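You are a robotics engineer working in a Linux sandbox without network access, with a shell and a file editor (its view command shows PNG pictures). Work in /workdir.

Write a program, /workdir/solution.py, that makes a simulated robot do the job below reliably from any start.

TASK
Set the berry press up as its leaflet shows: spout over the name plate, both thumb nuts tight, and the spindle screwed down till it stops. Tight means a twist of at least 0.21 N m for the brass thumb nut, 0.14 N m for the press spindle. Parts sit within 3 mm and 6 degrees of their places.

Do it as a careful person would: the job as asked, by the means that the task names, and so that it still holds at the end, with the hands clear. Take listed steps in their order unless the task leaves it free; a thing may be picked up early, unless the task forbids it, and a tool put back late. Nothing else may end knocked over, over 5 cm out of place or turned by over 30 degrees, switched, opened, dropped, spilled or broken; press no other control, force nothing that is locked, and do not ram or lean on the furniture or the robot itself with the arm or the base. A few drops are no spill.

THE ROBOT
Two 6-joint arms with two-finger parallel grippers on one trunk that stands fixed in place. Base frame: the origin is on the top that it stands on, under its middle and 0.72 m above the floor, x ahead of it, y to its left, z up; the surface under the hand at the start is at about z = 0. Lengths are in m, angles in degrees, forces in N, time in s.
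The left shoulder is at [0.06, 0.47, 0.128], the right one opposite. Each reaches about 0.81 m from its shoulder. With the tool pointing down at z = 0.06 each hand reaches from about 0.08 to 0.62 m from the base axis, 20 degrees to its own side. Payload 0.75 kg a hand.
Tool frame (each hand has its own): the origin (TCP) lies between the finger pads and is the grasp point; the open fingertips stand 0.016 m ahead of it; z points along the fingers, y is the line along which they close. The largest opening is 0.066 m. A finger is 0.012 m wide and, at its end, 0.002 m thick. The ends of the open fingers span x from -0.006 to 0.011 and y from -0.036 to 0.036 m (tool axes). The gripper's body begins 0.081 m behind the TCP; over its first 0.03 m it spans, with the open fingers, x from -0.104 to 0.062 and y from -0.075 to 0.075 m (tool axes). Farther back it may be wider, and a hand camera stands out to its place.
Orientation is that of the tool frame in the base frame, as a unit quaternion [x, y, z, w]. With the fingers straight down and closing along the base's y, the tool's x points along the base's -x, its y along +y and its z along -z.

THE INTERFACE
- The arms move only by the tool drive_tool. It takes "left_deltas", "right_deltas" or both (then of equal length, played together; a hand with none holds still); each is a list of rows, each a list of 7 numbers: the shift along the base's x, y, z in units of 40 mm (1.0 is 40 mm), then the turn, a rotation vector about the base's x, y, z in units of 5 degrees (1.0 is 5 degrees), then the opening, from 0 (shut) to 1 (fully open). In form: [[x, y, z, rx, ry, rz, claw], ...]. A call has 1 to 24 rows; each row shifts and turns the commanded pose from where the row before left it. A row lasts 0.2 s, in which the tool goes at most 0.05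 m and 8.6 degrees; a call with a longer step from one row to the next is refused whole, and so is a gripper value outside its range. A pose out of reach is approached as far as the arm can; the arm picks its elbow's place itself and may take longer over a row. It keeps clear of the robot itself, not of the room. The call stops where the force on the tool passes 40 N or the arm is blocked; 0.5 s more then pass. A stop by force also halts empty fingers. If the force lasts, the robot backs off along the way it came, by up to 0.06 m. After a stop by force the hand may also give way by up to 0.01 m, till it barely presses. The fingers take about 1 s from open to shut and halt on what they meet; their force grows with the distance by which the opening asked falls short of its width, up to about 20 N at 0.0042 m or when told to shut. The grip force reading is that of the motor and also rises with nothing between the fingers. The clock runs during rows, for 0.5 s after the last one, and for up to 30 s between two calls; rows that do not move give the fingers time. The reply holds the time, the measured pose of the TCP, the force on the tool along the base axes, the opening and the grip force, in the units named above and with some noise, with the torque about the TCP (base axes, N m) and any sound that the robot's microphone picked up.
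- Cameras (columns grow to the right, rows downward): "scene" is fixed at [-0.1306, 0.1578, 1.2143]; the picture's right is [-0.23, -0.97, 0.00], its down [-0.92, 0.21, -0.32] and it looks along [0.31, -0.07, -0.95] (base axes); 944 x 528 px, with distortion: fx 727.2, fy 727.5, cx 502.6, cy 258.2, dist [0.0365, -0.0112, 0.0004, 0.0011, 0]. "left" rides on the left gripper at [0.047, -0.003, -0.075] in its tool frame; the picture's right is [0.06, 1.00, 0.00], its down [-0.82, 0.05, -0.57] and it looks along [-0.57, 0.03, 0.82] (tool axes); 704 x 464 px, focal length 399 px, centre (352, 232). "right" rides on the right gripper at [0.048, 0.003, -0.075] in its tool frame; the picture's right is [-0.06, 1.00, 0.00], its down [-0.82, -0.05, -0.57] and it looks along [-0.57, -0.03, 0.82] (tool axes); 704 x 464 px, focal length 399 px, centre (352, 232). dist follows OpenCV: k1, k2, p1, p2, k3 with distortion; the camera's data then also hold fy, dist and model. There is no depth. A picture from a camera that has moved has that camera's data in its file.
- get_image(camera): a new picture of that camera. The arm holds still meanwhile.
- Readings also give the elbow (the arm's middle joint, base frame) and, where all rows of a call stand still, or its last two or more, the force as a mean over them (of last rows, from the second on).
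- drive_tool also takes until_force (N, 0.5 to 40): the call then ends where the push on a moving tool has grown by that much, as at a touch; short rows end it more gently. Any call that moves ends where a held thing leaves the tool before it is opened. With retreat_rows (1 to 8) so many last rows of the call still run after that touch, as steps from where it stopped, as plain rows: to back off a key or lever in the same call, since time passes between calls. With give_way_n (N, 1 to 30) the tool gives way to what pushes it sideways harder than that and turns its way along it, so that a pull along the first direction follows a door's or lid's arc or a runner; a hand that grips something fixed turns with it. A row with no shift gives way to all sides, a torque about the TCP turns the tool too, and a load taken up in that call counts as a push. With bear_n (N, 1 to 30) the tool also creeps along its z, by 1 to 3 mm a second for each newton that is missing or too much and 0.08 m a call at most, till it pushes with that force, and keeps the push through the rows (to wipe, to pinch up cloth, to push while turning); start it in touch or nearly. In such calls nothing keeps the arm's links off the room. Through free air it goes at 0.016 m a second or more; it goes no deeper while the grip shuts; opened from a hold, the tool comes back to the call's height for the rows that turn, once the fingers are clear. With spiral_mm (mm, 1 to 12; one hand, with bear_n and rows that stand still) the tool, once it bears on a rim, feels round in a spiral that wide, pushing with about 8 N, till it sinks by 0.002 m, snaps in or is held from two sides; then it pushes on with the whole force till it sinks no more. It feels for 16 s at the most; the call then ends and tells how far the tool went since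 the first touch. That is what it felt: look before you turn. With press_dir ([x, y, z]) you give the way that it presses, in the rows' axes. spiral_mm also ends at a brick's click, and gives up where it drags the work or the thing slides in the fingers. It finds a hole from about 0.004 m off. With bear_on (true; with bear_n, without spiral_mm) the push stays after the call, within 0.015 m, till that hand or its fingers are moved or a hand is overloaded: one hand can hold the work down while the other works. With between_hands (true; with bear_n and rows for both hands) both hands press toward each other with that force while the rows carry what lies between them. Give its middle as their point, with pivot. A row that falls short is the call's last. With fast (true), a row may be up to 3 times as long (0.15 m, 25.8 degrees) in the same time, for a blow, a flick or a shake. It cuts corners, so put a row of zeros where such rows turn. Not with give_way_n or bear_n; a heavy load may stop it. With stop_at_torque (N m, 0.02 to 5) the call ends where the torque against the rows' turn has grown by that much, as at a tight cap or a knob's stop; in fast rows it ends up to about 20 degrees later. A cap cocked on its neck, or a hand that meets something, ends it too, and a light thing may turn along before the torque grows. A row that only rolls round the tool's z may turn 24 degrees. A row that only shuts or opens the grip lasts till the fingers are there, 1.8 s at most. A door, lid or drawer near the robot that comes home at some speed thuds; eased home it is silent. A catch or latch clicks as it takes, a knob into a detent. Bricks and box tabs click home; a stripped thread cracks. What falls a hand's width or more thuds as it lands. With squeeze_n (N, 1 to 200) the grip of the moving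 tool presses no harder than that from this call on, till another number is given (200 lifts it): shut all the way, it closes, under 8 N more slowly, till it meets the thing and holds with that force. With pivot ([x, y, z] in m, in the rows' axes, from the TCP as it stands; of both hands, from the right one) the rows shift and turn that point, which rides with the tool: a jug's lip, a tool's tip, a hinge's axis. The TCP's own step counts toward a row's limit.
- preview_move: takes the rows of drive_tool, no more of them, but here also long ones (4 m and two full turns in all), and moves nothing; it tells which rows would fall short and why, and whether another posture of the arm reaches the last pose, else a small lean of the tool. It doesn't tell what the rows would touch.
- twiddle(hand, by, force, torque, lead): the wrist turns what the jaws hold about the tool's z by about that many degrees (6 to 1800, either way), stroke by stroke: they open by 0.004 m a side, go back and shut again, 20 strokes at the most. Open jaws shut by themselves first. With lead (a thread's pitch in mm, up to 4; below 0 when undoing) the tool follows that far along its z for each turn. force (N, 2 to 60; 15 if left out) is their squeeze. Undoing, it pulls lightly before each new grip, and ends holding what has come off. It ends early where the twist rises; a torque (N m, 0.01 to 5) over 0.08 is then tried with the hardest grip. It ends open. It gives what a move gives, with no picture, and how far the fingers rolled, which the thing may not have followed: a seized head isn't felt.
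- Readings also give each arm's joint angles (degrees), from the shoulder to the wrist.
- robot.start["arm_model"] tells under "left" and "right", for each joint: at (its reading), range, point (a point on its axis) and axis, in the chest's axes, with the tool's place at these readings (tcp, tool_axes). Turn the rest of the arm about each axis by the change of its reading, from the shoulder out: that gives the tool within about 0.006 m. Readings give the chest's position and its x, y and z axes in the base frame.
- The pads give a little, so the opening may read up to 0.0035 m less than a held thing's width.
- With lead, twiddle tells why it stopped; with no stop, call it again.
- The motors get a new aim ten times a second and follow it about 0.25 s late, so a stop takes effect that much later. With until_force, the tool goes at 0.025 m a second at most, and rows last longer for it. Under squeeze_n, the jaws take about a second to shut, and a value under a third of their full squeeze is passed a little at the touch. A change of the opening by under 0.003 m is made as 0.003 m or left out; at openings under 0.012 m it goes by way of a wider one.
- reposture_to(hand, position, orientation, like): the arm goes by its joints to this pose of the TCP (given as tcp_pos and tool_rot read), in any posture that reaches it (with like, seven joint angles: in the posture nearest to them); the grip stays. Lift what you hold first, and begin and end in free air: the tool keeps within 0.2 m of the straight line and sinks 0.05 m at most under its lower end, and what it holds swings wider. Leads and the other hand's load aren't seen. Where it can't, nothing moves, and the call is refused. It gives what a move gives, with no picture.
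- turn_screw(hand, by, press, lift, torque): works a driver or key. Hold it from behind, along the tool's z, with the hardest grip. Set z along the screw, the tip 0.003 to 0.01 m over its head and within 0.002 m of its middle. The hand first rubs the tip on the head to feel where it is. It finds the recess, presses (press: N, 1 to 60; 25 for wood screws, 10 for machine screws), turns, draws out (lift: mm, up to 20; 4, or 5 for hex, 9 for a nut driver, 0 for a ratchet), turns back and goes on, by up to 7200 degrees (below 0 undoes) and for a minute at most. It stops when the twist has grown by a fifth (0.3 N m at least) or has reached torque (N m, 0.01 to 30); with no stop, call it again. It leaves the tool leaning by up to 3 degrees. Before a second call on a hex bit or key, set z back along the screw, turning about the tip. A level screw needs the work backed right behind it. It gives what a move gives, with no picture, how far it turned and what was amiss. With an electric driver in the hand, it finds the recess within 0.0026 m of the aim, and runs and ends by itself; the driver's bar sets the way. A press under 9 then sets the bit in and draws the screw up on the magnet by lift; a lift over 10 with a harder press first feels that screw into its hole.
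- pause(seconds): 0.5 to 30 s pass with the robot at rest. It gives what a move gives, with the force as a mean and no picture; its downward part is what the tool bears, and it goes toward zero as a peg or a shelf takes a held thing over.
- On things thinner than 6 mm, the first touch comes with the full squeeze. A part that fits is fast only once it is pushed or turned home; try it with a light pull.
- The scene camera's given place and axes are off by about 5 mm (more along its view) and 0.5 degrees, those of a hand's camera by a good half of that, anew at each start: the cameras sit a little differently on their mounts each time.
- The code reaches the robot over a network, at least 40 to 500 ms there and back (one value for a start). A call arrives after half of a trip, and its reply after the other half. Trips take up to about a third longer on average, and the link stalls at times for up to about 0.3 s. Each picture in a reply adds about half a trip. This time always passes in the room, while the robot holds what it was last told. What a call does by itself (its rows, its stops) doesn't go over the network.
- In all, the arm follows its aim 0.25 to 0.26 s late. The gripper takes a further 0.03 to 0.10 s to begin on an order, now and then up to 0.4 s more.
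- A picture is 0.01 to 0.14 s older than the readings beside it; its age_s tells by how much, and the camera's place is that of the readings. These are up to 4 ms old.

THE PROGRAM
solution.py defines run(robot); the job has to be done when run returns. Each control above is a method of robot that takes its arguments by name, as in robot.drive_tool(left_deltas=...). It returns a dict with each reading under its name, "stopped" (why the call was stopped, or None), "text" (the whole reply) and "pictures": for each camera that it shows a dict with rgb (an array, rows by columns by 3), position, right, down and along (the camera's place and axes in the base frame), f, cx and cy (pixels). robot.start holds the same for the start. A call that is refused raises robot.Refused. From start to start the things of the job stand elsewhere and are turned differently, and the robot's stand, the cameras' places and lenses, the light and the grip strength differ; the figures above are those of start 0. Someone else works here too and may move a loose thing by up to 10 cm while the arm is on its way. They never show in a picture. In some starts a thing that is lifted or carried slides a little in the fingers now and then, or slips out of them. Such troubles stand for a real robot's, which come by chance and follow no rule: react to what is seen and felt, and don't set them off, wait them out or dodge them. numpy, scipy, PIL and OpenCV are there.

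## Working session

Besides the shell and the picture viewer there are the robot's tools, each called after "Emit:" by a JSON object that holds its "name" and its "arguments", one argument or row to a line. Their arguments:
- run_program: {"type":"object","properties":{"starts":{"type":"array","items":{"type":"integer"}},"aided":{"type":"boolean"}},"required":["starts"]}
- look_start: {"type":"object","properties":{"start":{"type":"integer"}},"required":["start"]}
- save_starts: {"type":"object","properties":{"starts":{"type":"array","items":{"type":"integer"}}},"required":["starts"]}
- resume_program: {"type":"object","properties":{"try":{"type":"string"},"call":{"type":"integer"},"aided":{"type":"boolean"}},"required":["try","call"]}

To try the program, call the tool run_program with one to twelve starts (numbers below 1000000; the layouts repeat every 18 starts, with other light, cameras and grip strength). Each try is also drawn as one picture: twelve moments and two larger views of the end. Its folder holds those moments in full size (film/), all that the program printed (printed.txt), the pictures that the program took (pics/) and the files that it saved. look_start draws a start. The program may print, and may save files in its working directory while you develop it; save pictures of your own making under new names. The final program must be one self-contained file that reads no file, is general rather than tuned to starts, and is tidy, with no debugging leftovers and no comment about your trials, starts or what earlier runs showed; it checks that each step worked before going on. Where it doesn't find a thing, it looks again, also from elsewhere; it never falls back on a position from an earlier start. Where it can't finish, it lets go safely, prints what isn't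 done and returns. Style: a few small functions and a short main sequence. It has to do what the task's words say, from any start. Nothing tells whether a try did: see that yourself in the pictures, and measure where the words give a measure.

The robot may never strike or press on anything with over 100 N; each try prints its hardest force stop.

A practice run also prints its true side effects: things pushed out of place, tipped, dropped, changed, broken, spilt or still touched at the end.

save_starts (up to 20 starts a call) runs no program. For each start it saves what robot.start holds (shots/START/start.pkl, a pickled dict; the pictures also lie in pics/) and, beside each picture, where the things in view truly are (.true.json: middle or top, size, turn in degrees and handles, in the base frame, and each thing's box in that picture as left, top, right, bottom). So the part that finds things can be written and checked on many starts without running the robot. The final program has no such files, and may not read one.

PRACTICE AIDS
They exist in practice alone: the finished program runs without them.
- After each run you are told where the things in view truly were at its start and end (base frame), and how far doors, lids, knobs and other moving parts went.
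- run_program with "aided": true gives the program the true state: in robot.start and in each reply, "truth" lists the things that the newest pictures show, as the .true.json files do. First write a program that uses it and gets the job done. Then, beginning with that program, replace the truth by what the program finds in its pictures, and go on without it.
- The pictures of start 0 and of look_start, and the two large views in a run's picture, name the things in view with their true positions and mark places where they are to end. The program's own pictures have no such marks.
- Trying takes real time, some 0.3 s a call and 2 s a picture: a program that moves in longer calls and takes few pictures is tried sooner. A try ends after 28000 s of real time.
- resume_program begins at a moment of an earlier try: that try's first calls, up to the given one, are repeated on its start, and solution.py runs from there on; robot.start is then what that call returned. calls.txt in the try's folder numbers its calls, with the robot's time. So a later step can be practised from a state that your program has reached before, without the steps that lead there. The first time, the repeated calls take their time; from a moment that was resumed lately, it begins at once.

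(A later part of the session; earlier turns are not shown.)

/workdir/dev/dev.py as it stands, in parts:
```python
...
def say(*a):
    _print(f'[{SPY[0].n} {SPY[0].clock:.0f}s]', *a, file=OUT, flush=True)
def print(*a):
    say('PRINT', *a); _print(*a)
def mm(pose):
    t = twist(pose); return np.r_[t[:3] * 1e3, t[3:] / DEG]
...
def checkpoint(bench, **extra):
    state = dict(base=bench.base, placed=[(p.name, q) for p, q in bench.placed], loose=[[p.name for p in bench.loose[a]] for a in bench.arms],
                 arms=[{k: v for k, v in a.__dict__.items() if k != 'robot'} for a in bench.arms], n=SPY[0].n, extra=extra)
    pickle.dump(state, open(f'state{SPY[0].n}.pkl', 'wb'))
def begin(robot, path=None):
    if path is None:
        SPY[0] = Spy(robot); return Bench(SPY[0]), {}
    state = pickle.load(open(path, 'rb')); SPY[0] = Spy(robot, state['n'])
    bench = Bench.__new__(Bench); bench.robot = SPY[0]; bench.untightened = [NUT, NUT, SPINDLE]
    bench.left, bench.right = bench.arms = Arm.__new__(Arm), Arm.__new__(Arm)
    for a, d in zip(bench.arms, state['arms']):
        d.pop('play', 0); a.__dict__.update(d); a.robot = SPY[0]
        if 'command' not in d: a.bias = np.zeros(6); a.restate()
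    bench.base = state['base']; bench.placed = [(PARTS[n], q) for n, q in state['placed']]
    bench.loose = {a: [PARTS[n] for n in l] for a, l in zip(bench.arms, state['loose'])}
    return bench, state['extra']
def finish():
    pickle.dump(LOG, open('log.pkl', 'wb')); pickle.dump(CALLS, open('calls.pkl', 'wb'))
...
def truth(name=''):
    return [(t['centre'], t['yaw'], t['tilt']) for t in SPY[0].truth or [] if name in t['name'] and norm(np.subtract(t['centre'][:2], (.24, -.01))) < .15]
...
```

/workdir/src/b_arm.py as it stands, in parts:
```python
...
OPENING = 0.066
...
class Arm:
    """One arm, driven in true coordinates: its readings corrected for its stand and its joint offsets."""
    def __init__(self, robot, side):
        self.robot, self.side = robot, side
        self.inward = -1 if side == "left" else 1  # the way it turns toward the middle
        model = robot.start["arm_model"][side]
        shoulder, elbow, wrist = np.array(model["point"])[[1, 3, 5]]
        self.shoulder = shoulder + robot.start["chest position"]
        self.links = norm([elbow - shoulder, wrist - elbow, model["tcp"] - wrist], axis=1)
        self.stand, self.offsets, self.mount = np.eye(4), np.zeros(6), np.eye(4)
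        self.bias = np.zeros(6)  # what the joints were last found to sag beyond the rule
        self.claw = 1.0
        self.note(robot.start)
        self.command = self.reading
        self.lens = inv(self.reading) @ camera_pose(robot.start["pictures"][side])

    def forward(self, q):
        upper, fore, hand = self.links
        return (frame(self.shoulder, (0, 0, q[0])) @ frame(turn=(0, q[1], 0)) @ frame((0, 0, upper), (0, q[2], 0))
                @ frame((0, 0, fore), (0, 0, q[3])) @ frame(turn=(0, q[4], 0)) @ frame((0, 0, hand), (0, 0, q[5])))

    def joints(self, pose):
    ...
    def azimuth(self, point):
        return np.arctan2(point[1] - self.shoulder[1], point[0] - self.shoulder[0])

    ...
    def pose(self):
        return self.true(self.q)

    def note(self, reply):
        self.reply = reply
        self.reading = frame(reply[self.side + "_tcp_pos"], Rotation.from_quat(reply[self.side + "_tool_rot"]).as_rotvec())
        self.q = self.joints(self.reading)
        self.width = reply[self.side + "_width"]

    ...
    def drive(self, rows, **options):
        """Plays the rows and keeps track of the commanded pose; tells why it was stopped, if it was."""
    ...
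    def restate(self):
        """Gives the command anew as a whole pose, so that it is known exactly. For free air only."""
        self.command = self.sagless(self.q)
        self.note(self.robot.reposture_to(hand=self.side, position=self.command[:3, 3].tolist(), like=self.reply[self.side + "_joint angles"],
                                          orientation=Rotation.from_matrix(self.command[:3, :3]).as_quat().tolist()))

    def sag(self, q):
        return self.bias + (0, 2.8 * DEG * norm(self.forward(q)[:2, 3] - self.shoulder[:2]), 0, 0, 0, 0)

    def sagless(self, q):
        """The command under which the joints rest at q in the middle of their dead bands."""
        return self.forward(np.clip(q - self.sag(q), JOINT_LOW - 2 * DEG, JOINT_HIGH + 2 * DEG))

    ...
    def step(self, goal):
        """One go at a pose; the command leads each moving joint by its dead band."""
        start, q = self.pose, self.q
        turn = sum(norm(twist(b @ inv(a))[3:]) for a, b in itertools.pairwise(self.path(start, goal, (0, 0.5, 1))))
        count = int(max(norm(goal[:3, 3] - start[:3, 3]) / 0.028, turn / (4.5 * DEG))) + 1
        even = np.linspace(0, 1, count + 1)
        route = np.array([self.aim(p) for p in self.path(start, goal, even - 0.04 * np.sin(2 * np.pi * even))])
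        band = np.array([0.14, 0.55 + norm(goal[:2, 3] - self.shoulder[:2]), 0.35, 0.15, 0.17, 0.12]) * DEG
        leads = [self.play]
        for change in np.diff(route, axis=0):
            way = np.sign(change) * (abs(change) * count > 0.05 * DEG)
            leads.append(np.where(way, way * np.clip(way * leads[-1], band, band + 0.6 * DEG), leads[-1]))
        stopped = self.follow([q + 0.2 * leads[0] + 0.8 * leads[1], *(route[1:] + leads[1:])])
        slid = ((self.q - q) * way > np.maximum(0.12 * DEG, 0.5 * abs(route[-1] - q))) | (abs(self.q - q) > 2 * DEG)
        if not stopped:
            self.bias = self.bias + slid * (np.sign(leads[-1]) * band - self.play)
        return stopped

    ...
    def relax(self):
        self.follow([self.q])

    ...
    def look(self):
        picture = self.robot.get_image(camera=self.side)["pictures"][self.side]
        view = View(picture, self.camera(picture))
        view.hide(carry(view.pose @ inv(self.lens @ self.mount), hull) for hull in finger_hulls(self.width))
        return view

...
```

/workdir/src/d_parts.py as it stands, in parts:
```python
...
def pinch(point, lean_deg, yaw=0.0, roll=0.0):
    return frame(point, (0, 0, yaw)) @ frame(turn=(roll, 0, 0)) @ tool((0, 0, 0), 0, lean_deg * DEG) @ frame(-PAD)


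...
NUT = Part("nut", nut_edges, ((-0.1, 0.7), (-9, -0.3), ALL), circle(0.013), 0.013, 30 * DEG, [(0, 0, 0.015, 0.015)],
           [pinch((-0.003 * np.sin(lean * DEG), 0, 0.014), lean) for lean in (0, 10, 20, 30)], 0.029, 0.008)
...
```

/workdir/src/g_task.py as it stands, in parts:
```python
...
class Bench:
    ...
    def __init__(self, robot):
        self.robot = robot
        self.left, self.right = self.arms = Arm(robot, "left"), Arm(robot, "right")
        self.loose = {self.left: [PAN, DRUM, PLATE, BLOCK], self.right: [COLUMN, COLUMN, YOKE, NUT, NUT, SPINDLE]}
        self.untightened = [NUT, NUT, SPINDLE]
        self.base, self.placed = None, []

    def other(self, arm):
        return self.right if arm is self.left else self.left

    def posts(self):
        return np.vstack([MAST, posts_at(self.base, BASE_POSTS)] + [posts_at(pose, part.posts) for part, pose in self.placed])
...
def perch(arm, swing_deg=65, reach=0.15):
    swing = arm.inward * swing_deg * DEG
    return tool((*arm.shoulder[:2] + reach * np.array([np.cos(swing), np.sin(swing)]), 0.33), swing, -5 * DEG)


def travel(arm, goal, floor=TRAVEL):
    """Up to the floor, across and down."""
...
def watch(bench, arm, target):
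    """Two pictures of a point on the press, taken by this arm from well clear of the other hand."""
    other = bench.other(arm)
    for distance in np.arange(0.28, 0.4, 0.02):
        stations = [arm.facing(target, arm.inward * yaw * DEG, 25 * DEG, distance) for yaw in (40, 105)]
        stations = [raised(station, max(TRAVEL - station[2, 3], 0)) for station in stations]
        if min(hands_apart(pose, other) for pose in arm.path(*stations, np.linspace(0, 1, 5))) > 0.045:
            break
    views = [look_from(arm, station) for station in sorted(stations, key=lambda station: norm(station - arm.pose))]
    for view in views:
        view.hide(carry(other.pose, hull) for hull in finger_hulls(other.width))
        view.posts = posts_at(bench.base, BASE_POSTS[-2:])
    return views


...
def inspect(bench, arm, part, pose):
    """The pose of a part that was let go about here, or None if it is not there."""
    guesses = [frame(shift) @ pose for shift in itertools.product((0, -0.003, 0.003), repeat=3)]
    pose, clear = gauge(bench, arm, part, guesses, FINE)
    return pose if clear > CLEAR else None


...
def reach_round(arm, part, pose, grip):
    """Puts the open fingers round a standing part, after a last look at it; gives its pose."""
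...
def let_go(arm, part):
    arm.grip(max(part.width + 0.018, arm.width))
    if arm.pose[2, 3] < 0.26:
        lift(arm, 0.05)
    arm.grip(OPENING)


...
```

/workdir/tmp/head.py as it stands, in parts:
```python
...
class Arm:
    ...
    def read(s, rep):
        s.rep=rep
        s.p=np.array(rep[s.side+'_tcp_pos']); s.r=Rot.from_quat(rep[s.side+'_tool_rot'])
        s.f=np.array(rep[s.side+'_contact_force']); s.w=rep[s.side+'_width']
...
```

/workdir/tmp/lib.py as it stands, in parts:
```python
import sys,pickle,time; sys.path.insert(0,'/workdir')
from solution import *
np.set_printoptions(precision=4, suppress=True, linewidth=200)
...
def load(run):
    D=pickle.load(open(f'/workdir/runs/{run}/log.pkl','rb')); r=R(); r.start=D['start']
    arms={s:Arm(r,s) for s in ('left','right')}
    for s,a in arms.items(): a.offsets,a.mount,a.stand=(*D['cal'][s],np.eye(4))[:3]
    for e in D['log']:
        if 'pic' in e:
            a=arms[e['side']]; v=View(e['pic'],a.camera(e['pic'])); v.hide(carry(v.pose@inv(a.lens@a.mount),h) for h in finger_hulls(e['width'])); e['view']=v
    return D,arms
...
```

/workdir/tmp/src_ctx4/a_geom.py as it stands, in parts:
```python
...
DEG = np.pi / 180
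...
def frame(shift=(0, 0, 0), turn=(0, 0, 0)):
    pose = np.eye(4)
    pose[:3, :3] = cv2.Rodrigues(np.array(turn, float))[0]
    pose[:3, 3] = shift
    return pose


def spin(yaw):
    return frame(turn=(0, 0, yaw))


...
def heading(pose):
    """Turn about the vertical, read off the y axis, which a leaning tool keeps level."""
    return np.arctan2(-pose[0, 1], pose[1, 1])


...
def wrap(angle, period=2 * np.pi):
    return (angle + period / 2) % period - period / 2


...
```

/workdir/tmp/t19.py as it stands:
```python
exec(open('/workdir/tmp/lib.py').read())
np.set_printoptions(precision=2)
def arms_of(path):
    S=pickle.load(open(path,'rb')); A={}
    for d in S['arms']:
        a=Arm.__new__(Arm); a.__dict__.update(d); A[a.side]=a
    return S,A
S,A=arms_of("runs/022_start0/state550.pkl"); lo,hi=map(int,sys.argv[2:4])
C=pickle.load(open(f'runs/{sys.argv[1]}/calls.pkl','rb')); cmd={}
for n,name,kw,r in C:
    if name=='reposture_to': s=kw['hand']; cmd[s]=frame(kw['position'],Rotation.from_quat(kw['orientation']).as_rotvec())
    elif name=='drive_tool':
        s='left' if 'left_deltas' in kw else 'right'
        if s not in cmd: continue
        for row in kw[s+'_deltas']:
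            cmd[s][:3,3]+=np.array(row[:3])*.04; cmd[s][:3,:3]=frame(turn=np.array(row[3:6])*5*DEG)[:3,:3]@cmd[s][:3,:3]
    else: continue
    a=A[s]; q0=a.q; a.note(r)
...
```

```bash
cd /workdir && cat runs/029_start0/dev.txt | cut -c1-400; cat runs/029_start0/printed.txt | tail
```

```text
[562 824s] survey nut:(268 -214 0.86 0.91),(364 -232 0.82 0.81),(241 108 0.33 0.69) spindle:(296 -451 0.75 0.83)
[565 831s] close [ 2.  -1.2  1.6  0.  -0.  22.7] 0.91
[565 831s] plan nut 1.24 tilt 20 yaws 99 54
[568 836s] pre-grasp [-0.1 -0.6  0.2  0.  -0.1  1.3] 0.88
[575 844s] gripped 0.0288
[585 860s] gauge nut moved [ 2.6 -0.3  0.7 -0.8 -0.8  0.9] at [ -0.9  88.1 191.9  -0.1  -0.7  61.7] 0.86
[592 867s] gauge nut moved [-0.2  0.1 -0.5 -0.1  0.  -1.4] at [  0.2  91.  189.4   0.1  -0.1  60.2] 0.85
[599 875s] lower (3.3 1.0 21.4) (-0.1 0.3 13.6) (0.7 -1.6 9.9) (-0.3 -1.1 6.7) (-0.0 -0.4 4.3) (0.9 0.1 0.8)
[610 887s] gauge nut moved [-0.7  0.5  0.2  0.1  0.4  1.1] at [ -0.3  88.  160.   -0.5   0.3  62.7] 0.88
[611 891s] PLACED nut [ -0.3  88.  160.   -0.5   0.3  62.7] [([0.257, 0.069, 0.169], -137.0, 0)]
[619 906s] pre-grasp [ 1.1  1.  -1.5  0.2  0.3  0.4] 0.86
[628 923s] 0 miss [-0.3 -1.9  0.1] [-0.3 -1.9  0.1] [ 2.2 -0.  -1. ] w 0.0288 0.0288 T -0.03 0.06 turned 270 [([0.257, 0.069, 0.168], -41.0, 0)]
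[635 936s] 1 miss [-1.5 -2.4 -2.4] [-1.  -0.4 -0.2] [ 2.1  0.3 -0.1] w 0.0288 0.0288 T -0.04 0.06 turned 270 [([0.257, 0.069, 0.167], 50.0, 0)]
[642 950s] 2 miss [-3.   0.4 -1.1] [-1.1 -0.7 -2. ] [ 2.7 -0.1 -1.6] w 0.0288 0.0288 T 0.01 0.05 turned 270 [([0.257, 0.069, 0.166], 140.0, 0)]
[650 964s] 3 miss [-1.5 -0.1 -3.4] [-1.3  0.1 -1. ] [ 2.2  0.5 -0.6] w 0.0288 0.0288 T -0.04 0.04 turned 270 [([0.257, 0.069, 0.165], -130.0, 0)]
[657 978s] 4 miss [-2.5 -0.8 -1.4] [-0.5 -1.1  0.6] [2.4 0.3 0.4] w 0.0288 0.0288 T -0.01 0.02 turned 270 [([0.257, 0.069, 0.164], -40.0, 0)]
[662 992s] 5 miss [-1.2 -1.4 -0.6] [-1.2 -1.4 -0.6] [ 2.4 -0.  -0.7] w 0.0288 0.0288 T -0.04 0.04 turned 270 [([0.257, 0.069, 0.163], 49.0, 0)]
[667 1004s] 6 miss [-1.1 -0.9 -1.7] [-1.1 -0.9 -1.7] [ 2.5 -0.  -1.7] w 0.0288 0.0288 T -0.02 0.06 turned 269 [([0.257, 0.069, 0.162], 139.0, 0)]
[673 1015s] STOP drive_tool stopped in row 24 (left hand): the torque grew by the amount asked; the commanded pose is now the measured one
[673 1015s] end 7 miss [-1.8 -1.5 -3.2] [-0.3  0.5 -5.6] [ 1.5  0.9 -5.6] w 0.0288 0.0288 T -0.03 -0.19 turned 262
[674 1015s] [([0.257, 0.069, 0.162], -123.0, 0)]
[690 1037s] curve (-0.1 -0.02 28.8) (0.0 0.2 28.8) (1.4 0.23 28.8) (2.2 0.25 28.8) (3.0 0.29 28.8) (4.0 0.24 28.8) (5.2 0.25 28.5) (6.6 0.23 28.8) (9.2 0.19 28.8) (12.8 0.18 28.8) (15.8 0.15 28.8) (18.8 0.13 28.8) (21.4 0.2 28.8) (24.2 0.28 28.8) (27.2 0.25 29.1) (30.8 0.2 29.1)
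[691 1037s] [([0.257, 0.069, 0.162], -125.0, 0)]
[702 1051s] gauge nut moved [-0.4 -0.3  0.2 -0.8 -1.6  6.4] at [ -0.6  88.9 153.    0.2  -1.9  69.5] 0.93
[713 1075s] survey nut:(364 -233 0.84 0.88),(246 108 0.41 0.67),(342 73 0.26 0.74) spindle:(297 -451 0.75 0.81)
[716 1082s] close [ 1.6 -0.6  2.4  0.  -0.   2.3] 0.88
[716 1082s] plan nut 1.19 tilt 10 yaws 16 54
[719 1085s] pre-grasp [-0.4 -0.7 -0.4  0.1 -0.  -2.2] 0.85
[723 1090s] gripped 0.0288
[733 1106s] gauge nut moved [ 0.3 -0.1  0.7  0.1 -0.2 -0. ] at [  3.1 -86.6 191.3   0.4  -0.2  59.9] 0.91
[740 1114s] gauge nut moved [-0.2 -0.1 -0.2 -0.   0.  -0.2] at [  0.4 -86.8 191.4   0.2  -0.1  59.6] 0.9
[745 1119s] lower (0.2 -0.4 19.8) (1.0 -0.9 11.6) (0.3 0.9 6.6) (-0.3 0.1 1.8)
[756 1132s] gauge nut moved [ 0.1  0.5 -0.5  0.2  0.7 -9.2] at [ -0.4 -87.8 160.3  -0.4   0.6  50.6] 0.88
[757 1136s] PLACED nut [ -0.4 -87.8 160.3  -0.4   0.6  50.6] [([0.257, 0.069, 0.162], -125.0, 0), ([0.242, -0.106, 0.169], -80.0, 0)]
[764 1147s] pre-grasp [ 0.2 -0.2 -0.4  0.1 -0.2  5.5] 0.9
[781 1171s] 0 miss [ 0.7  1.1 -6.8] [ 3.7 -0.9 -5.3] [-1.8  1.  -6.2] w 0.0288 0.0288 T 0.01 0.03 turned 269 [([0.257, 0.069, 0.162], -125.0, 0), ([0.242, -0.106, 0.168], 13.0, 0)]
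[790 1187s] 1 miss [ 3.3 -0.5 -6.9] [-0.7  0.9 -4.9] [-2.   0.6 -5.4] w 0.0288 0.0288 T 0.0 0.05 turned 269 [([0.257, 0.069, 0.162], -125.0, 0), ([0.242, -0.106, 0.167], 103.0, 0)]
[799 1202s] 2 miss [-0.7  1.9 -7.1] [ 0.9  3.3 -6.1] [-1.5  0.1 -6.6] w 0.0288 0.0288 T 0.08 0.03 turned 270 [([0.257, 0.069, 0.162], -125.0, 0), ([0.242, -0.106, 0.166], -168.0, 0)]
[808 1218s] 3 miss [ 1.8  3.4 -7.6] [ 0.7  0.6 -6.3] [-2.3  1.4 -7.5] w 0.0288 0.0288 T 0.0 0.03 turned 270 [([0.257, 0.069, 0.162], -125.0, 0), ([0.242, -0.106, 0.165], -78.0, 0)]
[817 1233s] 4 miss [ 1.1  1.2 -9.9] [-0.9 -0.4 -6.4] [-1.5 -0.2 -6.8] w 0.0288 0.0288 T 0.02 0.01 turned 269 [([0.257, 0.069, 0.162], -125.0, 0), ([0.242, -0.106, 0.164], 12.0, 0)]
[826 1249s] 5 miss [-0.2 -0.4 -9.7] [  0.6  -0.8 -10.8] [ -1.3   0.1 -11.9] w 0.0288 0.0288 T -0.02 0.01 turned 269 [([0.257, 0.069, 0.162], -125.0, 0), ([0.242, -0.106, 0.163], 102.0, 0)]
[835 1264s] 6 miss [  0.2  -0.2 -12.8] [-1.1 -0.2 -0.6] [-2.   0.1 -0. ] w 0.0288 0.0288 T -0.03 0.09 turned 270 [([0.257, 0.069, 0.162], -125.0, 0), ([0.242, -0.106, 0.162], -167.0, 0)]
[840 1276s] 7 miss [ 0.1  1.7 -0.5] [ 0.1  1.7 -0.5] [-1.9  0.5 -0.1] w 0.0288 0.0288 T 0.07 0.16 turned 269 [([0.257, 0.069, 0.162], -125.0, 0), ([0.242, -0.106, 0.162], -66.0, 0)]
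[842 1278s] STOP drive_tool stopped in row 3 (right hand): the torque grew by the amount asked; the commanded pose is now the measured one
[842 1278s] end 8 miss [ 0.4  1.8 -1. ] [ 0.4  1.8 -1. ] [ 2.5  0.2 -0.7] w 0.0288 0.0291 T -0.04 -0.05 turned 12
[843 1278s] [([0.257, 0.069, 0.162], -125.0, 0), ([0.242, -0.106, 0.162], -66.0, 0)]
[859 1301s] curve (-0.1 0.04 28.8) (0.0 0.25 28.8) (0.9 0.26 29.1) (1.9 0.24 29.1) (3.3 0.24 29.1) (4.4 0.21 29.1) (5.4 0.19 29.1) (6.3 0.22 29.1) (9.2 0.22 29.1) (12.8 0.17 29.1) (15.7 0.12 29.1) (18.8 0.07 28.8) (21.8 0.15 28.8) (24.7 0.27 28.8) (27.1 0.26 28.8) (30.3 0.26 28.8)
[860 1301s] [([0.257, 0.069, 0.162], -125.0, 0), ([0.242, -0.106, 0.162], -68.0, 0)]
[871 1316s] gauge nut moved [-0.8  0.3  0.   1.4  1.2 -4.1] at [   0.2  -87.6  152.8    2.    -1.5 -158. ] 0.9
[880 1331s] survey spindle:(297 -450 0.76 0.79)
[883 1336s] close [-0.1 -1.9  1.6 -0.  -0.  -5. ] 0.81
[883 1336s] plan spindle 0.17 tilt 8 yaws 13 62
[886 1338s] pre-grasp [-0.3 -0.3  0.3  0.1 -0.2 -0.2] 0.85
[893 1346s] gripped 0.0465
[903 1363s] gauge spindle moved [ 3.9 -0.7  0.2 -1.1 -1.6 -0.2] at [  5.6   4.7 194.   -0.2  -1.   46.3] 0.78
[911 1372s] gauge spindle moved [-0.4 -0.8 -0.3 -0.2 -0.2 -0. ] at [  0.8  -1.4 180.1  -0.2  -0.4  46.6] 0.8
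[918 1379s] lower (-0.0 0.2 17.8) (0.7 0.2 14.8) (-1.0 0.7 8.0) (-1.9 -0.6 4.2) (-0.5 0.2 2.3) (-0.8 0.1 1.9)
[929 1391s] gauge spindle moved [ 0.1 -1.1 -1.2 -1.2 -0.4 -0.2] at [  0.3  -1.2 152.7  -0.8  -0.8  46.4] 0.76
[930 1395s] PLACED spindle [  0.3  -1.2 152.7  -0.8  -0.8  46.4] [([0.249, -0.02, 0.198], -49.0, 0)]
[937 1407s] pre-grasp [ 1.4  0.7  1.4 -0.   0.1 -0. ] 0.89
[947 1425s] 0 miss [-0.3  0.7 -0.1] [-0.3  0.7 -0.1] [-1.7 -0.3  3.7] w 0.0465 0.0465 T -0.03 0.08 turned 270 [([0.249, -0.02, 0.194], 42.0, 0)]
[952 1439s] 1 miss [-1.4 -0.2  0.7] [-1.4 -0.2  0.7] [-1.3 -1.4  4.5] w 0.0465 0.0465 T 0.0 0.09 turned 269 [([0.249, -0.02, 0.189], 132.0, 0)]
[957 1452s] 2 miss [-0.8  0.3  0.9] [-0.8  0.3  0.9] [-1.4 -0.8  5.3] w 0.0465 0.0465 T -0.02 0.08 turned 270 [([0.249, -0.02, 0.185], -138.0, 0)]
[962 1466s] 3 miss [-0.8 -0.   2.1] [-0.8 -0.   2.1] [-1.6 -1.1  6.2] w 0.0465 0.0465 T -0.01 0.05 turned 269 [([0.249, -0.02, 0.18], -47.0, 0)]
[970 1482s] 4 miss [-2.3  0.4  2.7] [-0.7  0.4 -1.2] [-1.5 -0.7  3.1] w 0.0468 0.0465 T -0.02 0.05 turned 269 [([0.249, -0.02, 0.176], 42.0, 0)]
[972 1486s] STOP drive_tool stopped in row 10 (right hand): the torque grew by the amount asked; the commanded pose is now the measured on
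[972 1486s] end 5 miss [-0.7  1.  -1.2] [-0.7  1.  -1.2] [-0.3 -3.5 -0.1] w 0.0468 0.0465 T 0.0 -0.25 turned 95
[973 1486s] [([0.249, -0.02, 0.174], -53.0, 0)]
[989 1508s] curve (-0.2 -0.11 46.5) (-0.1 0.05 46.5) (0.3 0.22 46.5) (1.3 0.24 46.5) (2.3 0.26 46.5) (3.4 0.25 46.5) (4.3 0.29 46.5) (5.3 0.27 46.5) (8.4 0.24 46.5) (10.3 0.55 46.5) (12.3 0.82 46.8) (15.5 0.78 47.4) (18.2 0.85 48.3) (21.6 0.8 48.9) (24.5 0.82 49.5) (27.8 0.79 49.8)
[990 1508s] [([0.249, -0.019, 0.174], -63.0, 0)]
[1002 1523s] gauge spindle moved [ -1.6  -0.5  -0.    1.3   1.  -12.9] at [  0.5  -1.4 129.   -1.4   1.9 168.4] 0.68
```

```bash
cd /workdir
sed -i 's/^S,A=arms_of.*/S,A=arms_of("runs\/022_start0\/state550.pkl"); lo,hi=map(int,sys.argv[2:4])/' tmp/t19.py && python3 - <<'E'
s=open('/workdir/tmp/t19.py').read()
s=s.replace("    print(n,s[0]","    if r.get('stopped'): cmd[s]=a.reading.copy()\n    if lo<=n<=hi: print(n,s[0]").replace("'pos',(cmd[s][:3,3]-a.reading[:3,3])*1e3,r[s+'_contact_force'])","'z %.1f'%(a.pose[2,3]*1e3),r[s+'_contact_force'],r[s+'_gripper_force'])")
open('/workdir/tmp/t19.py','w').write(s)
E
python3 tmp/t19.py 029_start0 759 790
```

```text
Traceback (most recent call last):
  File "/workdir/tmp/t19.py", line 20, in <module>
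    if lo<=n<=hi: print(n,s[0],name[:5],'moved',(a.q-q0)/DEG,'cmd-q',(a.joints(cmd[s])-a.q)/DEG,'z %.1f'%(a.pose[2,3]*1e3),r[s+'_contact_force'],r[s+'_gripper_force'])
                  ~~~~~^^^^^^^^^^^^^^^^^^^^^^^^^^^^^^^^^^^^^^^^^^^^^^^^^^^^^^^^^^^^^^^^^^^^^^^^^^^^^^^^^^^^^^^^^^^^^^^^^^^^^^^^^^^^^^^^^^^^^^^^^^^^^^^^^^^^^^^^^^^^^^^^
  File "/workdir/solution.py", line 1103, in print
    say('PRINT', *a); _print(*a)
    ~~~^^^^^^^^^^^^^
  File "/workdir/solution.py", line 1101, in say
    _print(f'[{SPY[0].n} {SPY[0].clock:.0f}s]', *a, file=OUT, flush=True)
               ^^^^^^^^
AttributeError: 'NoneType' object has no attribute 'n'
```

```bash
cd /workdir && sed -i 's/^from solution import \*/import glob; exec("".join(open(f).read() for f in sorted(glob.glob("\/workdir\/src\/*.py"))))/' tmp/lib.py && python3 tmp/t19.py 029_start0 759 790
```

```text
759 r drive moved [  1.46  -0.35   0.5   -2.69  -0.97 -32.96] cmd-q [-0.58 -3.42  1.84  0.66 -0.58 -1.03] z 231.7 [3.2, 3.9, 1.6] 0.0
760 r drive moved [-0.41 -0.3   2.64  0.87 -1.9  -1.05] cmd-q [-0.75 -3.27  1.8   0.69 -0.63 -0.67] z 220.0 [2.8, 4.9, 1.5] 0.1
761 r repos moved [-0.4  -0.14  1.33  0.36 -0.25 -0.44] cmd-q [-0.21 -2.19  0.12  0.18 -0.21 -0.11] z 214.1 [1.7, 4.3, 1.4] 0.0
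762 r drive moved [-0.01 -0.05 -1.74 -0.    1.36  0.4 ] cmd-q [ 0.01 -0.99 -1.14 -0.04  0.56  0.29] z 223.5 [-1.7, -2.6, -2.0] 0.0
763 r drive moved [ 0.16  0.04 -0.19 -0.11 -0.76  0.73] cmd-q [ 0.09 -0.72  0.13 -0.14 -0.19 -0.04] z 224.2 [0.7, 1.7, 1.7] 0.1
765 r drive moved [ 0.13 -0.02  0.04 -0.26 -0.06  0.13] cmd-q [-0.04 -0.7   0.08  0.12 -0.13 -0.17] z 224.1 [0.4, 0.1, 0.9] 0.1
766 r drive moved [ 0.07  0.05  3.26  0.78 -3.02 -5.8 ] cmd-q [-0.12 -0.37  0.29  0.12 -0.43 -0.44] z 206.8 [1.0, 1.1, 1.9] 0.1
767 r drive moved [-0.03 -0.07  0.79 -0.75 -0.84 -0.13] cmd-q [-0.25 -0.3  -0.3   0.01  0.18 -0.48] z 203.2 [0.2, 1.8, 2.3] 0.0
768 r drive moved [-0.14  0.15  3.27  0.52 -3.48 -0.35] cmd-q [-0.11 -0.1  -0.02 -0.02 -0.22 -0.18] z 185.1 [-1.1, 0.9, 1.4] 0.1
769 r drive moved [ 0.   -0.01  0.53 -0.27 -0.73 -0.1 ] cmd-q [ 0.23 -0.09 -0.27 -0.37  0.1   0.45] z 182.4 [0.5, 0.8, 2.4] 0.0
770 r drive moved [ 0.21 -0.05 -0.13 -0.5   0.39  0.88] cmd-q [ 0.16 -0.05 -1.09  0.07  0.38 -0.03] z 183.4 [-1.4, -2.7, -1.6] 0.0
771 r drive moved [-0.27 -0.03 -0.21  0.82 -0.01 -0.85] cmd-q [ 0.07 -0.02 -1.   -0.01 -0.01  0.11] z 184.7 [-1.3, -2.1, -1.0] 0.1
772 r drive moved [-0.   -0.05 -0.11  0.03  0.32 -0.13] cmd-q [ 0.22 -2.27 -0.54 -0.19 -0.11  0.35] z 185.7 [-0.7, 1.1, -2.4] 0.1
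773 r drive moved [ 0.22  0.   -0.23 -0.73 -0.17  0.21] cmd-q [ 0.34 -0.56  0.13  0.02 -0.32  0.65] z 186.9 [1.0, 1.2, 1.8] 0.0
774 r drive moved [ 0.15  0.24  0.29  0.27 -0.18  0.79] cmd-q [ 0.17 -0.2   0.28  0.37 -0.35  0.15] z 183.7 [0.1, 0.5, 2.3] 0.1
775 r drive moved [ 0.04  0.05  0.17  0.45 -0.03 -0.48] cmd-q [-0.15 -0.24  0.25 -0.03 -0.35 -0.11] z 182.4 [0.1, 1.6, 2.6] 0.1
776 r drive moved [ 0.27 -0.21 -0.06 -0.3   0.06  0.2 ] cmd-q [-0.07 -2.11 -0.03  0.11 -0.24 -0.19] z 184.2 [2.4, 3.3, 0.7] 0.1
777 r drive moved [-0.08 -0.26  0.26 -0.42 -0.02  0.2 ] cmd-q [ 0.01 -1.85 -0.29  0.53 -0.22 -0.39] z 184.7 [2.5, 1.5, -0.4] 19.9
778 r drive moved [ -0.46  -0.01  -0.04  -0.16  -0.51 269.02] cmd-q [ 0.47 -1.83 -0.09  0.69  0.11  0.58] z 185.1 [4.9, 2.1, 0.0] 19.7
779 r drive moved [ 0.26  0.1  -0.14  0.81  0.14  0.31] cmd-q [ 0.21 -1.93  0.05 -0.12 -0.03  0.27] z 185.0 [2.4, 5.0, 0.8] 0.0
780 r drive moved [   0.18   -0.05    0.08   -0.2     0.18 -269.31] cmd-q [ 0.03 -1.88 -0.03  0.07 -0.21 -0.42] z 184.9 [1.3, 2.8, 0.3] 0.2
782 r drive moved [-0.11 -0.07  0.08 -0.23 -0.04 -0.66] cmd-q [-0.22 -0.33 -0.09 -0.25 -0.2  -0.2 ] z 184.9 [-0.5, 0.2, 0.5] 0.0
783 r drive moved [-0.2   0.41  0.03 -0.02 -0.02  0.04] cmd-q [-0.27 -0.15 -0.54  0.14 -0.16  0.22] z 181.9 [-1.6, -3.1, -1.0] 0.1
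784 r drive moved [-0.17  0.13 -0.34  0.    0.22  0.07] cmd-q [-0.16 -0.28 -0.28  0.24 -0.33  0.33] z 182.8 [-1.2, -2.8, -0.4] 0.1
785 r drive moved [-0.01  0.02 -0.03  0.02  0.17 -0.01] cmd-q [-0.01 -2.34  0.1  -0.13 -0.35 -0.07] z 182.9 [1.2, 3.8, 0.2] 0.0
786 r drive moved [ 0.13 -0.13  0.05  0.04 -0.18  0.12] cmd-q [-0.13 -2.21  0.05 -0.16 -0.18 -0.19] z 183.5 [2.8, 5.7, 0.0] 20.2
787 r drive moved [ -0.11   0.01   0.03  -0.37  -0.19 269.25] cmd-q [-0.02 -2.21  0.19  0.2  -0.16  0.56] z 183.3 [2.7, 3.4, -0.4] 20.3
788 r drive moved [ 0.01 -0.02  0.05 -0.    0.08  0.59] cmd-q [-0.04 -2.18  0.14  0.21 -0.24 -0.03] z 183.3 [1.3, 3.0, -0.7] 0.0
789 r drive moved [   0.05   -0.19    0.07    0.05    0.22 -269.84] cmd-q [-0.08 -2.    0.07  0.16 -0.46 -0.19] z 184.2 [0.9, 1.6, -1.0] 0.0
```

```bash
cd /workdir && cat > tmp/t20.py <<'E'
exec(open('/workdir/tmp/lib.py').read())
np.set_printoptions(precision=1)
S=pickle.load(open('runs/022_start0/state550.pkl','rb')); A={}
for d in S['arms']:
    a=Arm.__new__(Arm); d.pop('play'); a.__dict__.update(d); A[a.side]=a
C=pickle.load(open(f'runs/{sys.argv[1]}/calls.pkl','rb')); cmd={}; last={}
for n,name,kw,r in C:
    if name=='reposture_to': s=kw['hand']; cmd[s]=frame(kw['position'],Rotation.from_quat(kw['orientation']).as_rotvec())
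    elif name=='drive_tool':
        s='left' if 'left_deltas' in kw else 'right'
        if s not in cmd: continue
        for row in kw[s+'_deltas']:
            cmd[s][:3,3]+=np.array(row[:3])*.04; cmd[s][:3,:3]=frame(turn=np.array(row[3:6])*5*DEG)[:3,:3]@cmd[s][:3,:3]
    else: continue
    a=A[s]; q0=a.q; a.note(r)
    if r.get('stopped'): cmd[s]=a.reading.copy()
    d=(a.joints(cmd[s])-a.q)/DEG; d[1]+=2.8*norm(a.reading[:2,3]-a.shoulder[:2])
    bad=(abs(d)>[.7,1.7,1.3,.8,.9,1.]).any()
    extra=[l for l in r['text'].splitlines() if ':' not in l or not l.startswith(('left','right','clock','chest','truth'))]
    if bad and not last.get(s) or extra and not r.get('stopped') and name!='reposture_to': print(n,s[0],'q',a.q/DEG,'play',d,str(extra)[:200])
    last[s]=bad
E
python3 tmp/t20.py 029_start0 | head -40
```

```text
580 r q [71.9 42.3 38.4 -2.7 76.9 16. ] play [ 0.1  2.1 -2.1 -0.1  0.6  0.2] []
581 l q [-89.1  -7.4  89.   18.7  84.1 -54.2] play [-0.7  0.8 -0.9  0.6  0.  -0.7] []
601 r q [71.4 41.9 44.1 -1.9 71.5 14.5] play [ 0.   1.4 -1.4 -0.1  0.6  0. ] []
613 l q [ -62.9   26.4   39.1   -0.8  115.9 -107.8] play [-0.1  1.4 -1.6  0.1  0.6 -0.3] []
639 l q [-63.4  29.3  64.4  -0.6  88.2 143.9] play [ 0.5 -0.1 -0.1  0.4 -1.   0.4] []
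647 l q [-63.3  29.3  64.6  -0.7  87.7 143.7] play [ 0.4 -0.2  0.4  0.4 -1.   0.4] []
655 l q [-63.2  29.4  65.   -0.1  87.4 143.6] play [ 0.2 -0.2  0.4 -0.1 -1.   0.3] []
672 l q [ -63.1   29.4   64.2   -0.6   87.9 -125.8] play [ 0.1 -0.1  0.5  0.  -1.1 -0. ] []
675 l q [-63.2  29.4  64.3  -0.7  87.8 136.1] play [-0.   1.3 -0.1  0.1  0.1  1.1] []
697 l q [-62.9  29.9  54.   -1.7  98.  167.4] play [-0.3  1.4  0.   0.9  0.1  0.8] []
698 r q [ 90.8  14.5  70.  -16.6  76.4  50.5] play [ 0.2 -0.1  0.7 -0.8 -0.6  0.8] []
708 r q [ 63.7 -21.3  88.8   2.4 114.9  -2. ] play [-0.8 -0.3 -0.1  0.  -0.3 -0.3] []
718 r q [ 39.9  18.8 103.1  -2.5  46.2  25.4] play [-0.8  0.5  1.2 -0.3 -1.3 -0.4] []
725 r q [ 39.6  21.5 105.3  -2.9  41.4  27.5] play [-0.2 -2.   0.5 -0.8 -0.7  0.6] []
734 r q [64.6 12.9 79.1  0.5 75.4  9.5] play [-0.1 -1.9  0.4 -0.4 -0.4  0.1] []
759 r q [  64.3   19.2   67.8    1.5   89.4 -131.1] play [-0.6 -2.3  1.8  0.7 -0.6 -1. ] []
811 r q [  63.8   18.9   77.8    2.5   79.4 -137. ] play [ 0.1  1.   0.8  0.  -1.2  0.2] []
816 r q [  63.9   18.5   77.9    2.4   79.1 -136.2] play [-0.  -0.7  0.3  0.  -0.9 -0.4] []
824 r q [ 63.7  18.2  77.8   2.7  79.2 132.5] play [ 0.1 -0.5  0.3 -0.  -1.   0.2] []
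833 r q [ 63.8  19.6  78.4   2.1  79.  132.7] play [ 0.   0.1  0.8  0.2 -1.   0. ] []
844 r q [  64.2   19.6   78.5    2.4   79.2 -125.1] play [-0.   1.1  0.  -0.  -0.   1.1] []
863 r q [ 64.5  19.1  75.5   1.9  82.4 -94.4] play [-0.4  1.9 -0.5  0.6  0.1  0.5] []
873 r q [ 98.8 -20.1  87.3   1.8 115.9  -2. ] play [-0.4 -1.8  1.7  1.1 -1.7  0.8] []
935 r q [  67.1   44.9   17.8    3.2  114.8 -130.4] play [ 0.1  1.8 -2.1 -0.4  0.5 -0.3] []
938 r q [  67.2   43.4   22.4    2.3  110.8 -131.2] play [ 0.2 -0.4 -1.4 -0.1  0.6 -0.1] []
974 r q [ 67.6  36.6  45.7   2.3  93.3 -36. ] play [ 0.1  1.3  0.1 -0.2 -0.1  1.2] []
```

```bash
cd /workdir && python3 tmp/t19.py 029_start0 551 760 | grep ' r ' | awk '{print}' | sed 's/drive//; s/  */ /g' | cut -c1-125 | awk 'NR<=14 || (NR>34 && NR<58) || NR>78'
```

```text
552 r repos moved [-0. -0.05 0. -0. 0.05 0.02] cmd-q [ 0. -1.01 -0. 0. -0.05 -0.02] z 254.7 [1.3, 1.5, 2.1] 0.3
554 r moved [-35.35 -27.2 6.86 -24.63 31.35 66.17] cmd-q [-0.09 0.3 -0.88 0.04 0.21 0.16] z 321.0 [-3.0, 0.5, -3.7] 0.1
555 r moved [-9.54 1. -2. -0.27 3.67 -0.05] cmd-q [-0.1 0.29 -0.69 -0.11 0.14 0.02] z 328.6 [-1.8, -0.2, -4.0] 0.2
557 r moved [34.36 0.11 -0.45 0.6 0.13 -0.03] cmd-q [-0.15 -0.04 -0.62 0.02 -0.39 -0.67] z 329.5 [-1.7, -1.6, -1.6] 0.0
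559 r moved [33.82 -0.8 0.08 -0.17 -0.32 -1.3 ] cmd-q [ 0.22 0.31 -0.67 -0.12 -0.09 -0.38] z 329.8 [-0.3, -1.5, -1.2] 0.1
561 r moved [36.11 -0.36 0.14 -0.28 0.09 0.31] cmd-q [-0.26 0.18 -0.84 0.17 -0.09 -0.3 ] z 328.7 [1.0, -2.4, -2.1] 0.1
563 r moved [-48.28 15.91 10.92 0.9 -31.27 1.03] cmd-q [-0.11 0.1 -1.14 0.06 0.24 0.35] z 212.5 [-2.1, -2.1, -2.0] 0.0
564 r moved [ 0.47 5.22 16.18 -0.31 -21.53 0.1 ] cmd-q [ 0.49 0.21 -0. -0.24 -0.33 0.74] z 105.7 [0.6, -0.4, 2.2] 0.0
566 r moved [-10.66 4.64 -1.78 21.16 -11.6 -70.13] cmd-q [-0.02 0.04 -0.96 0.08 0.6 0.22] z 104.2 [-3.4, -1.2, -0.5] 0.1
567 r moved [-0.38 4.99 3.98 3.48 -7.58 -5.39] cmd-q [ 0.27 0.06 0.14 -0.09 -0.5 0.73] z 61.3 [0.1, 1.2, 1.8] 0.0
569 r moved [ 0.02 0.11 0.08 -0.1 -0.27 0.26] cmd-q [ 0.26 -0.05 0.06 0.01 -0.23 0.47] z 60.3 [0.1, -0.4, 1.2] 0.0
570 r moved [ 0.11 2.35 1.04 1.16 -3.03 -2.49] cmd-q [ 0.17 0.01 0.35 0.57 -0.39 -0.59] z 43.7 [0.3, 0.1, 2.0] 0.0
571 r moved [-0.28 3.23 2.19 3.67 -4.18 -5.66] cmd-q [ 0.43 0.21 -0.02 0.31 -0.61 0.33] z 19.3 [0.9, 0.9, 2.0] 0.0
572 r moved [ 0.33 0. 0.04 -0.47 -0.59 1.42] cmd-q [ 0.48 0.39 -1.13 0.22 -0.24 0.06] z 18.8 [-6.2, -9.6, 13.2] 0.0
603 r moved [ 0.07 0.46 -3.37 -0.08 3.34 -0.1 ] cmd-q [-0.02 0.28 -1.97 0.26 0.59 -0.35] z 210.9 [-2.1, -7.5, -3.2] 0.1
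604 r moved [-0.02 2.21 -7.2 0.17 5.07 -0.47] cmd-q [-0.23 -0.21 -1.37 0.34 0.37 -0.46] z 228.1 [-2.6, -7.4, -2.9] 0.1
605 r moved [-0.03 -0.14 0.1 0.21 -0.13 -0.18] cmd-q [-0.2 -0.07 -1.47 0.13 0.5 -0.29] z 229.0 [-3.1, -7.7, -3.4] 0.0
612 r moved [ -7.85 -65.18 56.35 4.54 32.57 -15.61] cmd-q [-0.57 -1.36 0.47 -0.26 0.09 -0.64] z 333.8 [0.6, 3.4, 2.8] 0.1
698 r moved [ 27.22 35.12 -17.23 -19.28 -38.41 52.31] cmd-q [ 0.21 -1.33 0.72 -0.85 -0.59 0.82] z 266.5 [0.5, -4.3, -1.4] 0.0
700 r moved [ -42.36 0.73 -0.47 38.79 2.2 -107.01] cmd-q [-0.91 -1.18 0.8 0.78 -0.32 -1.14] z 267.9 [-2.6, -2.8, -2.8] 0.0
703 r moved [ 14.33 -36.06 19.56 -19.08 35.14 53.85] cmd-q [-0.2 -2.37 0.79 0.05 0.46 -0.23] z 325.8 [1.1, 2.3, 2.7] 0.1
706 r moved [35.49 -0.93 -0.87 -0.84 1.03 0.9 ] cmd-q [-0.01 -0.84 0.22 -0.3 -0.14 -0.26] z 331.0 [1.4, -2.0, -4.5] 0.2
708 r moved [-34.52 0.38 0.51 0.08 0.16 -0.19] cmd-q [-0.82 -0.73 -0.13 0.02 -0.28 -0.3 ] z 329.2 [-2.1, -1.5, -3.0] 0.1
710 r moved [-34.11 -0.07 0.5 -0.19 -0.07 1.82] cmd-q [-1.77 0.02 -0.59 -0.24 -0.19 -1.71] z 328.4 [-3.4, -0.9, -3.1] 0.0
712 r moved [-34.36 0.04 0.23 -0.47 0.23 -0.48] cmd-q [-2.36 0.24 -0.78 -0.15 -0.4 -1.82] z 328.2 [-2.0, 0.7, -2.5] 0.0
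714 r moved [ 41.35 26.48 -0.47 0.9 -31.21 -0.82] cmd-q [-0.45 -0.55 -0.14 -0.07 -0.75 -0.79] z 212.8 [-2.2, -3.0, -1.7] 0.1
715 r moved [ 1.54 4.95 16.25 -0.15 -22.34 0.62] cmd-q [-0.07 -0.65 0.45 -0.37 -0.18 -0.06] z 102.0 [-0.1, 0.1, 2.5] 0.1
717 r moved [ 1.78 5.45 -6.48 -4.68 -7.62 25.57] cmd-q [-0.34 -0.91 0.24 -0.26 -0.72 -0.29] z 103.4 [-3.4, -2.6, 0.3] 0.0
718 r moved [ 0.03 3.28 4.29 -0.26 -7.72 0.66] cmd-q [-0.82 -0.6 1.23 -0.31 -1.33 -0.42] z 63.0 [0.1, 0.3, 2.2] 0.0
720 r moved [ 0.05 0.04 0.64 -0.13 -0.77 0.16] cmd-q [-0.87 -0.64 0.59 -0.18 -0.56 -0.58] z 60.0 [0.3, 0.3, 1.5] 0.1
721 r moved [-0.09 2.02 0.98 -0.63 -2.89 2.87] cmd-q [-0.92 -0.67 1.26 -0.21 -1.18 -0.67] z 43.2 [0.3, 0.4, 1.8] 0.0
722 r moved [-0.03 2.41 1.85 -0.27 -4.26 0.22] cmd-q [-0.89 -0.38 1.04 -0.24 -1.14 -0.55] z 20.5 [1.2, 0.6, 2.1] 0.1
723 r moved [-0.11 0.06 0.15 0.32 -0.35 -0.33] cmd-q [-0.78 -0.44 0.89 -0.56 -0.79 -0.22] z 19.6 [0.2, 1.2, 2.0] 20.3
724 r moved [-0.19 -0.44 -0.49 0.73 1.23 -0.97] cmd-q [-0.62 -2.79 0.34 -0.53 -0.57 -0.01] z 24.0 [-0.5, -0.6, -4.1] 20.1
725 r moved [ 0.01 -1.36 -0.87 -0.5 2.23 0.17] cmd-q [-0.21 -3.13 0.53 -0.77 -0.75 0.6 ] z 36.2 [-0.4, -1.0, -3.8] 20.3
726 r moved [ 0.25 -1.87 -0.37 0.11 1.62 0.79] cmd-q [-0.35 -2.91 0.19 -0.35 -0.34 -0.09] z 49.7 [-0.3, -0.9, -3.6] 20.2
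727 r moved [ -0.63 -9.9 -21.22 1.02 31.22 -3.01] cmd-q [-0.53 -2.47 0.13 -0.11 -0.61 -0.63] z 216.0 [0.3, 0.1, -2.5] 19.9
```

```bash
cd /workdir
python3 - <<'E'
s=open('src/b_arm.py').read()
s=s.replace('''        self.claw = 1.0
''','''        self.claw, self.other = 1.0, None
''')
s=s.replace('''                self.command = self.reading
                return self.reply["stopped"]
''','''                for arm in (self, self.other):  # a stop makes both arms' measured poses the commanded ones
                    arm.note(self.reply)
                    arm.command = arm.reading
                return self.reply["stopped"]
''')
s=s.replace('''        self.command = self.sagless(self.q)
        self.note(''','''        self.bias = np.zeros(6)
        self.command = self.sagless(self.q)
        self.note(''')
s=s.replace("np.maximum(0.12 * DEG, 0.5 * abs(route[-1] - q)))","np.clip(0.5 * abs(route[-1] - q), 0.12 * DEG, 0.3 * DEG))")
s=s.replace("2.8 * DEG * norm(self.forward(q)","2.6 * DEG * norm(self.forward(q)")
open('src/b_arm.py','w').write(s)
s=open('src/g_task.py').read()
s=s.replace('''        self.loose = {self.left''','''        self.left.other, self.right.other = self.right, self.left
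        self.loose = {self.left''')
s=s.replace('''    def other(self, arm):
        return self.right if arm is self.left else self.left

''','')
s=s.replace("bench.other(arm)","arm.other")
s=s.replace("    other = arm.other\n    for distance","    other = arm.other\n    for distance")
open('src/g_task.py','w').write(s)
s=open('dev/dev.py').read()
s=s.replace("if k != 'robot'}","if k not in ('robot', 'other')}").replace("    for a, d in zip(bench.arms, state['arms']):\n","    bench.left.other, bench.right.other = bench.right, bench.left\n    for a, d in zip(bench.arms, state['arms']):\n")
open('dev/dev.py','w').write(s)
E
ls runs/029_start0/*.pkl
cat > dev/e2.py <<'E'
def tz(arm): return arm.reply[arm.side + '_moment'][2]
def curve(arm, n, step):
    T = []; q0 = arm.q[5]
    for k in range(n):
        arm.drive([arm.row(turn=arm.command[:3, 2] * step * DEG), arm.row(), arm.row(), arm.row()])
        T.append(round(100 * tz(arm)))
    arm.look(); say('  curve', round((arm.q[5] - q0) / DEG), T, 'w', arm.width, 'F', arm.reply[arm.side + '_gripper_force'], truth('nut'))
def run(robot):
    bench, X = begin(robot, '/workdir/runs/029_start0/state703.pkl')
    try:
        arm = bench.left; pose = frame(X['pose'][:3, 3], (0, 0, heading(X['pose'])))
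        for a in bench.arms: a.restate()
        arm.grip(0); say('free'); curve(arm, 8, -3); curve(arm, 8, -3);  curve(arm, 8, 3); arm.grip(OPENING)
        for k, (x, z) in enumerate(((1, 14), (1, 14), (3.5, 14), (6, 14), (3.5, 12), (3.5, 16), (-1, 14))):
            grip = pinch(((x - 3) * 1e-3, 0, z * 1e-3), 0)
            yaw = heading(pose @ grip); want = arm.azimuth(pose[:3, 3]) + 20 * DEG
            pose = pose @ spin(want - yaw - wrap(want - yaw, NUT.period))
            pose = reach_round(arm, NUT, pose, grip); arm.relax(); arm.grip(0)
            say('variant', x, z, 'nut in tool', mm(inv(arm.pose) @ pose)[:3])
            if k == 0:
                curve(arm, 10, -2); curve(arm, 10, -5); curve(arm, 8, 4)
                for _ in range(4): curve(arm, 6, 2)
            else:
                curve(arm, 20, 2)
            let_go(arm, NUT)
            pose = inspect(bench, arm, NUT, pose); pose = frame(pose[:3, 3], (0, 0, heading(pose)))
            travel(bench.right, perch(bench.right))
    finally:
        finish()
E
./build.sh dev/dev.py dev/e2.py
```

```text
runs/029_start0/calls.pkl
runs/029_start0/log.pkl
runs/029_start0/state1003.pkl
runs/029_start0/state611.pkl
runs/029_start0/state703.pkl
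runs/029_start0/state757.pkl
runs/029_start0/state872.pkl
runs/029_start0/state930.pkl
built 1193
```

Emit:
{"name": "resume_program", "arguments": {
  "try": "029_start0",
  "call": 703,
  "aided": true
}}

```text
start 0: the program ran to its end; ended at 1547 s after 367 calls; force stops 0; side effects: none; picture: runs/030_start0/film.png
truly, at the start (base frame, m): juice pan middle [0.17, 0.199, 0.013], turned -102.0 degrees; slatted press drum middle [0.213, 0.406, 0.038], turned -96.0 degrees; pressing plate middle [0.386, 0.297, 0.018], turned -108.0 degrees; pressure block middle [0.355, 0.16, 0.02], turned -90.0 degrees; red yoke middle [0.181, -0.3, 0.012], turned -96.0 degrees; oak column middle [0.325, -0.305, 0.082], turned -99.0 degrees; oak column middle [0.316, -0.365, 0.082], turned -99.0 degrees; press spindle middle [0.303, -0.449, 0.047], turned -99.0 degrees; brass thumb nut middle [0.274, -0.213, 0.008], turned -94.0 degrees; brass thumb nut middle [0.369, -0.23, 0.008], turned -120.0 degrees; carousel leaflet middle [0.485, -0.46, 0.133], turned 85.0 degrees; spindle holder middle [0.314, -0.38, 0.023], turned -99.0 degrees; press leaflet middle [0.572, 0.376, 0.133], turned -95.0 degrees
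truly, at the end (base frame, m): juice pan middle [0.236, -0.018, 0.037], turned -97.0 degrees; slatted press drum middle [0.253, -0.019, 0.066], turned -150.0 degrees; pressing plate middle [0.25, -0.02, 0.096], turned -121.0 degrees; pressure block middle [0.25, -0.019, 0.11], turned -95.0 degrees; red yoke middle [0.249, -0.019, 0.148], turned -95.0 degrees; oak column middle [0.242, -0.106, 0.08], turned -80.0 degrees; oak column middle [0.257, 0.069, 0.08], turned -82.0 degrees; press spindle middle [0.303, -0.449, 0.047], turned -99.0 degrees; brass thumb nut middle [0.257, 0.069, 0.162], turned -136.0 degrees; brass thumb nut middle [0.369, -0.23, 0.008], turned -120.0 degrees; spindle holder middle [0.314, -0.38, 0.023], turned -99.0 degrees
```

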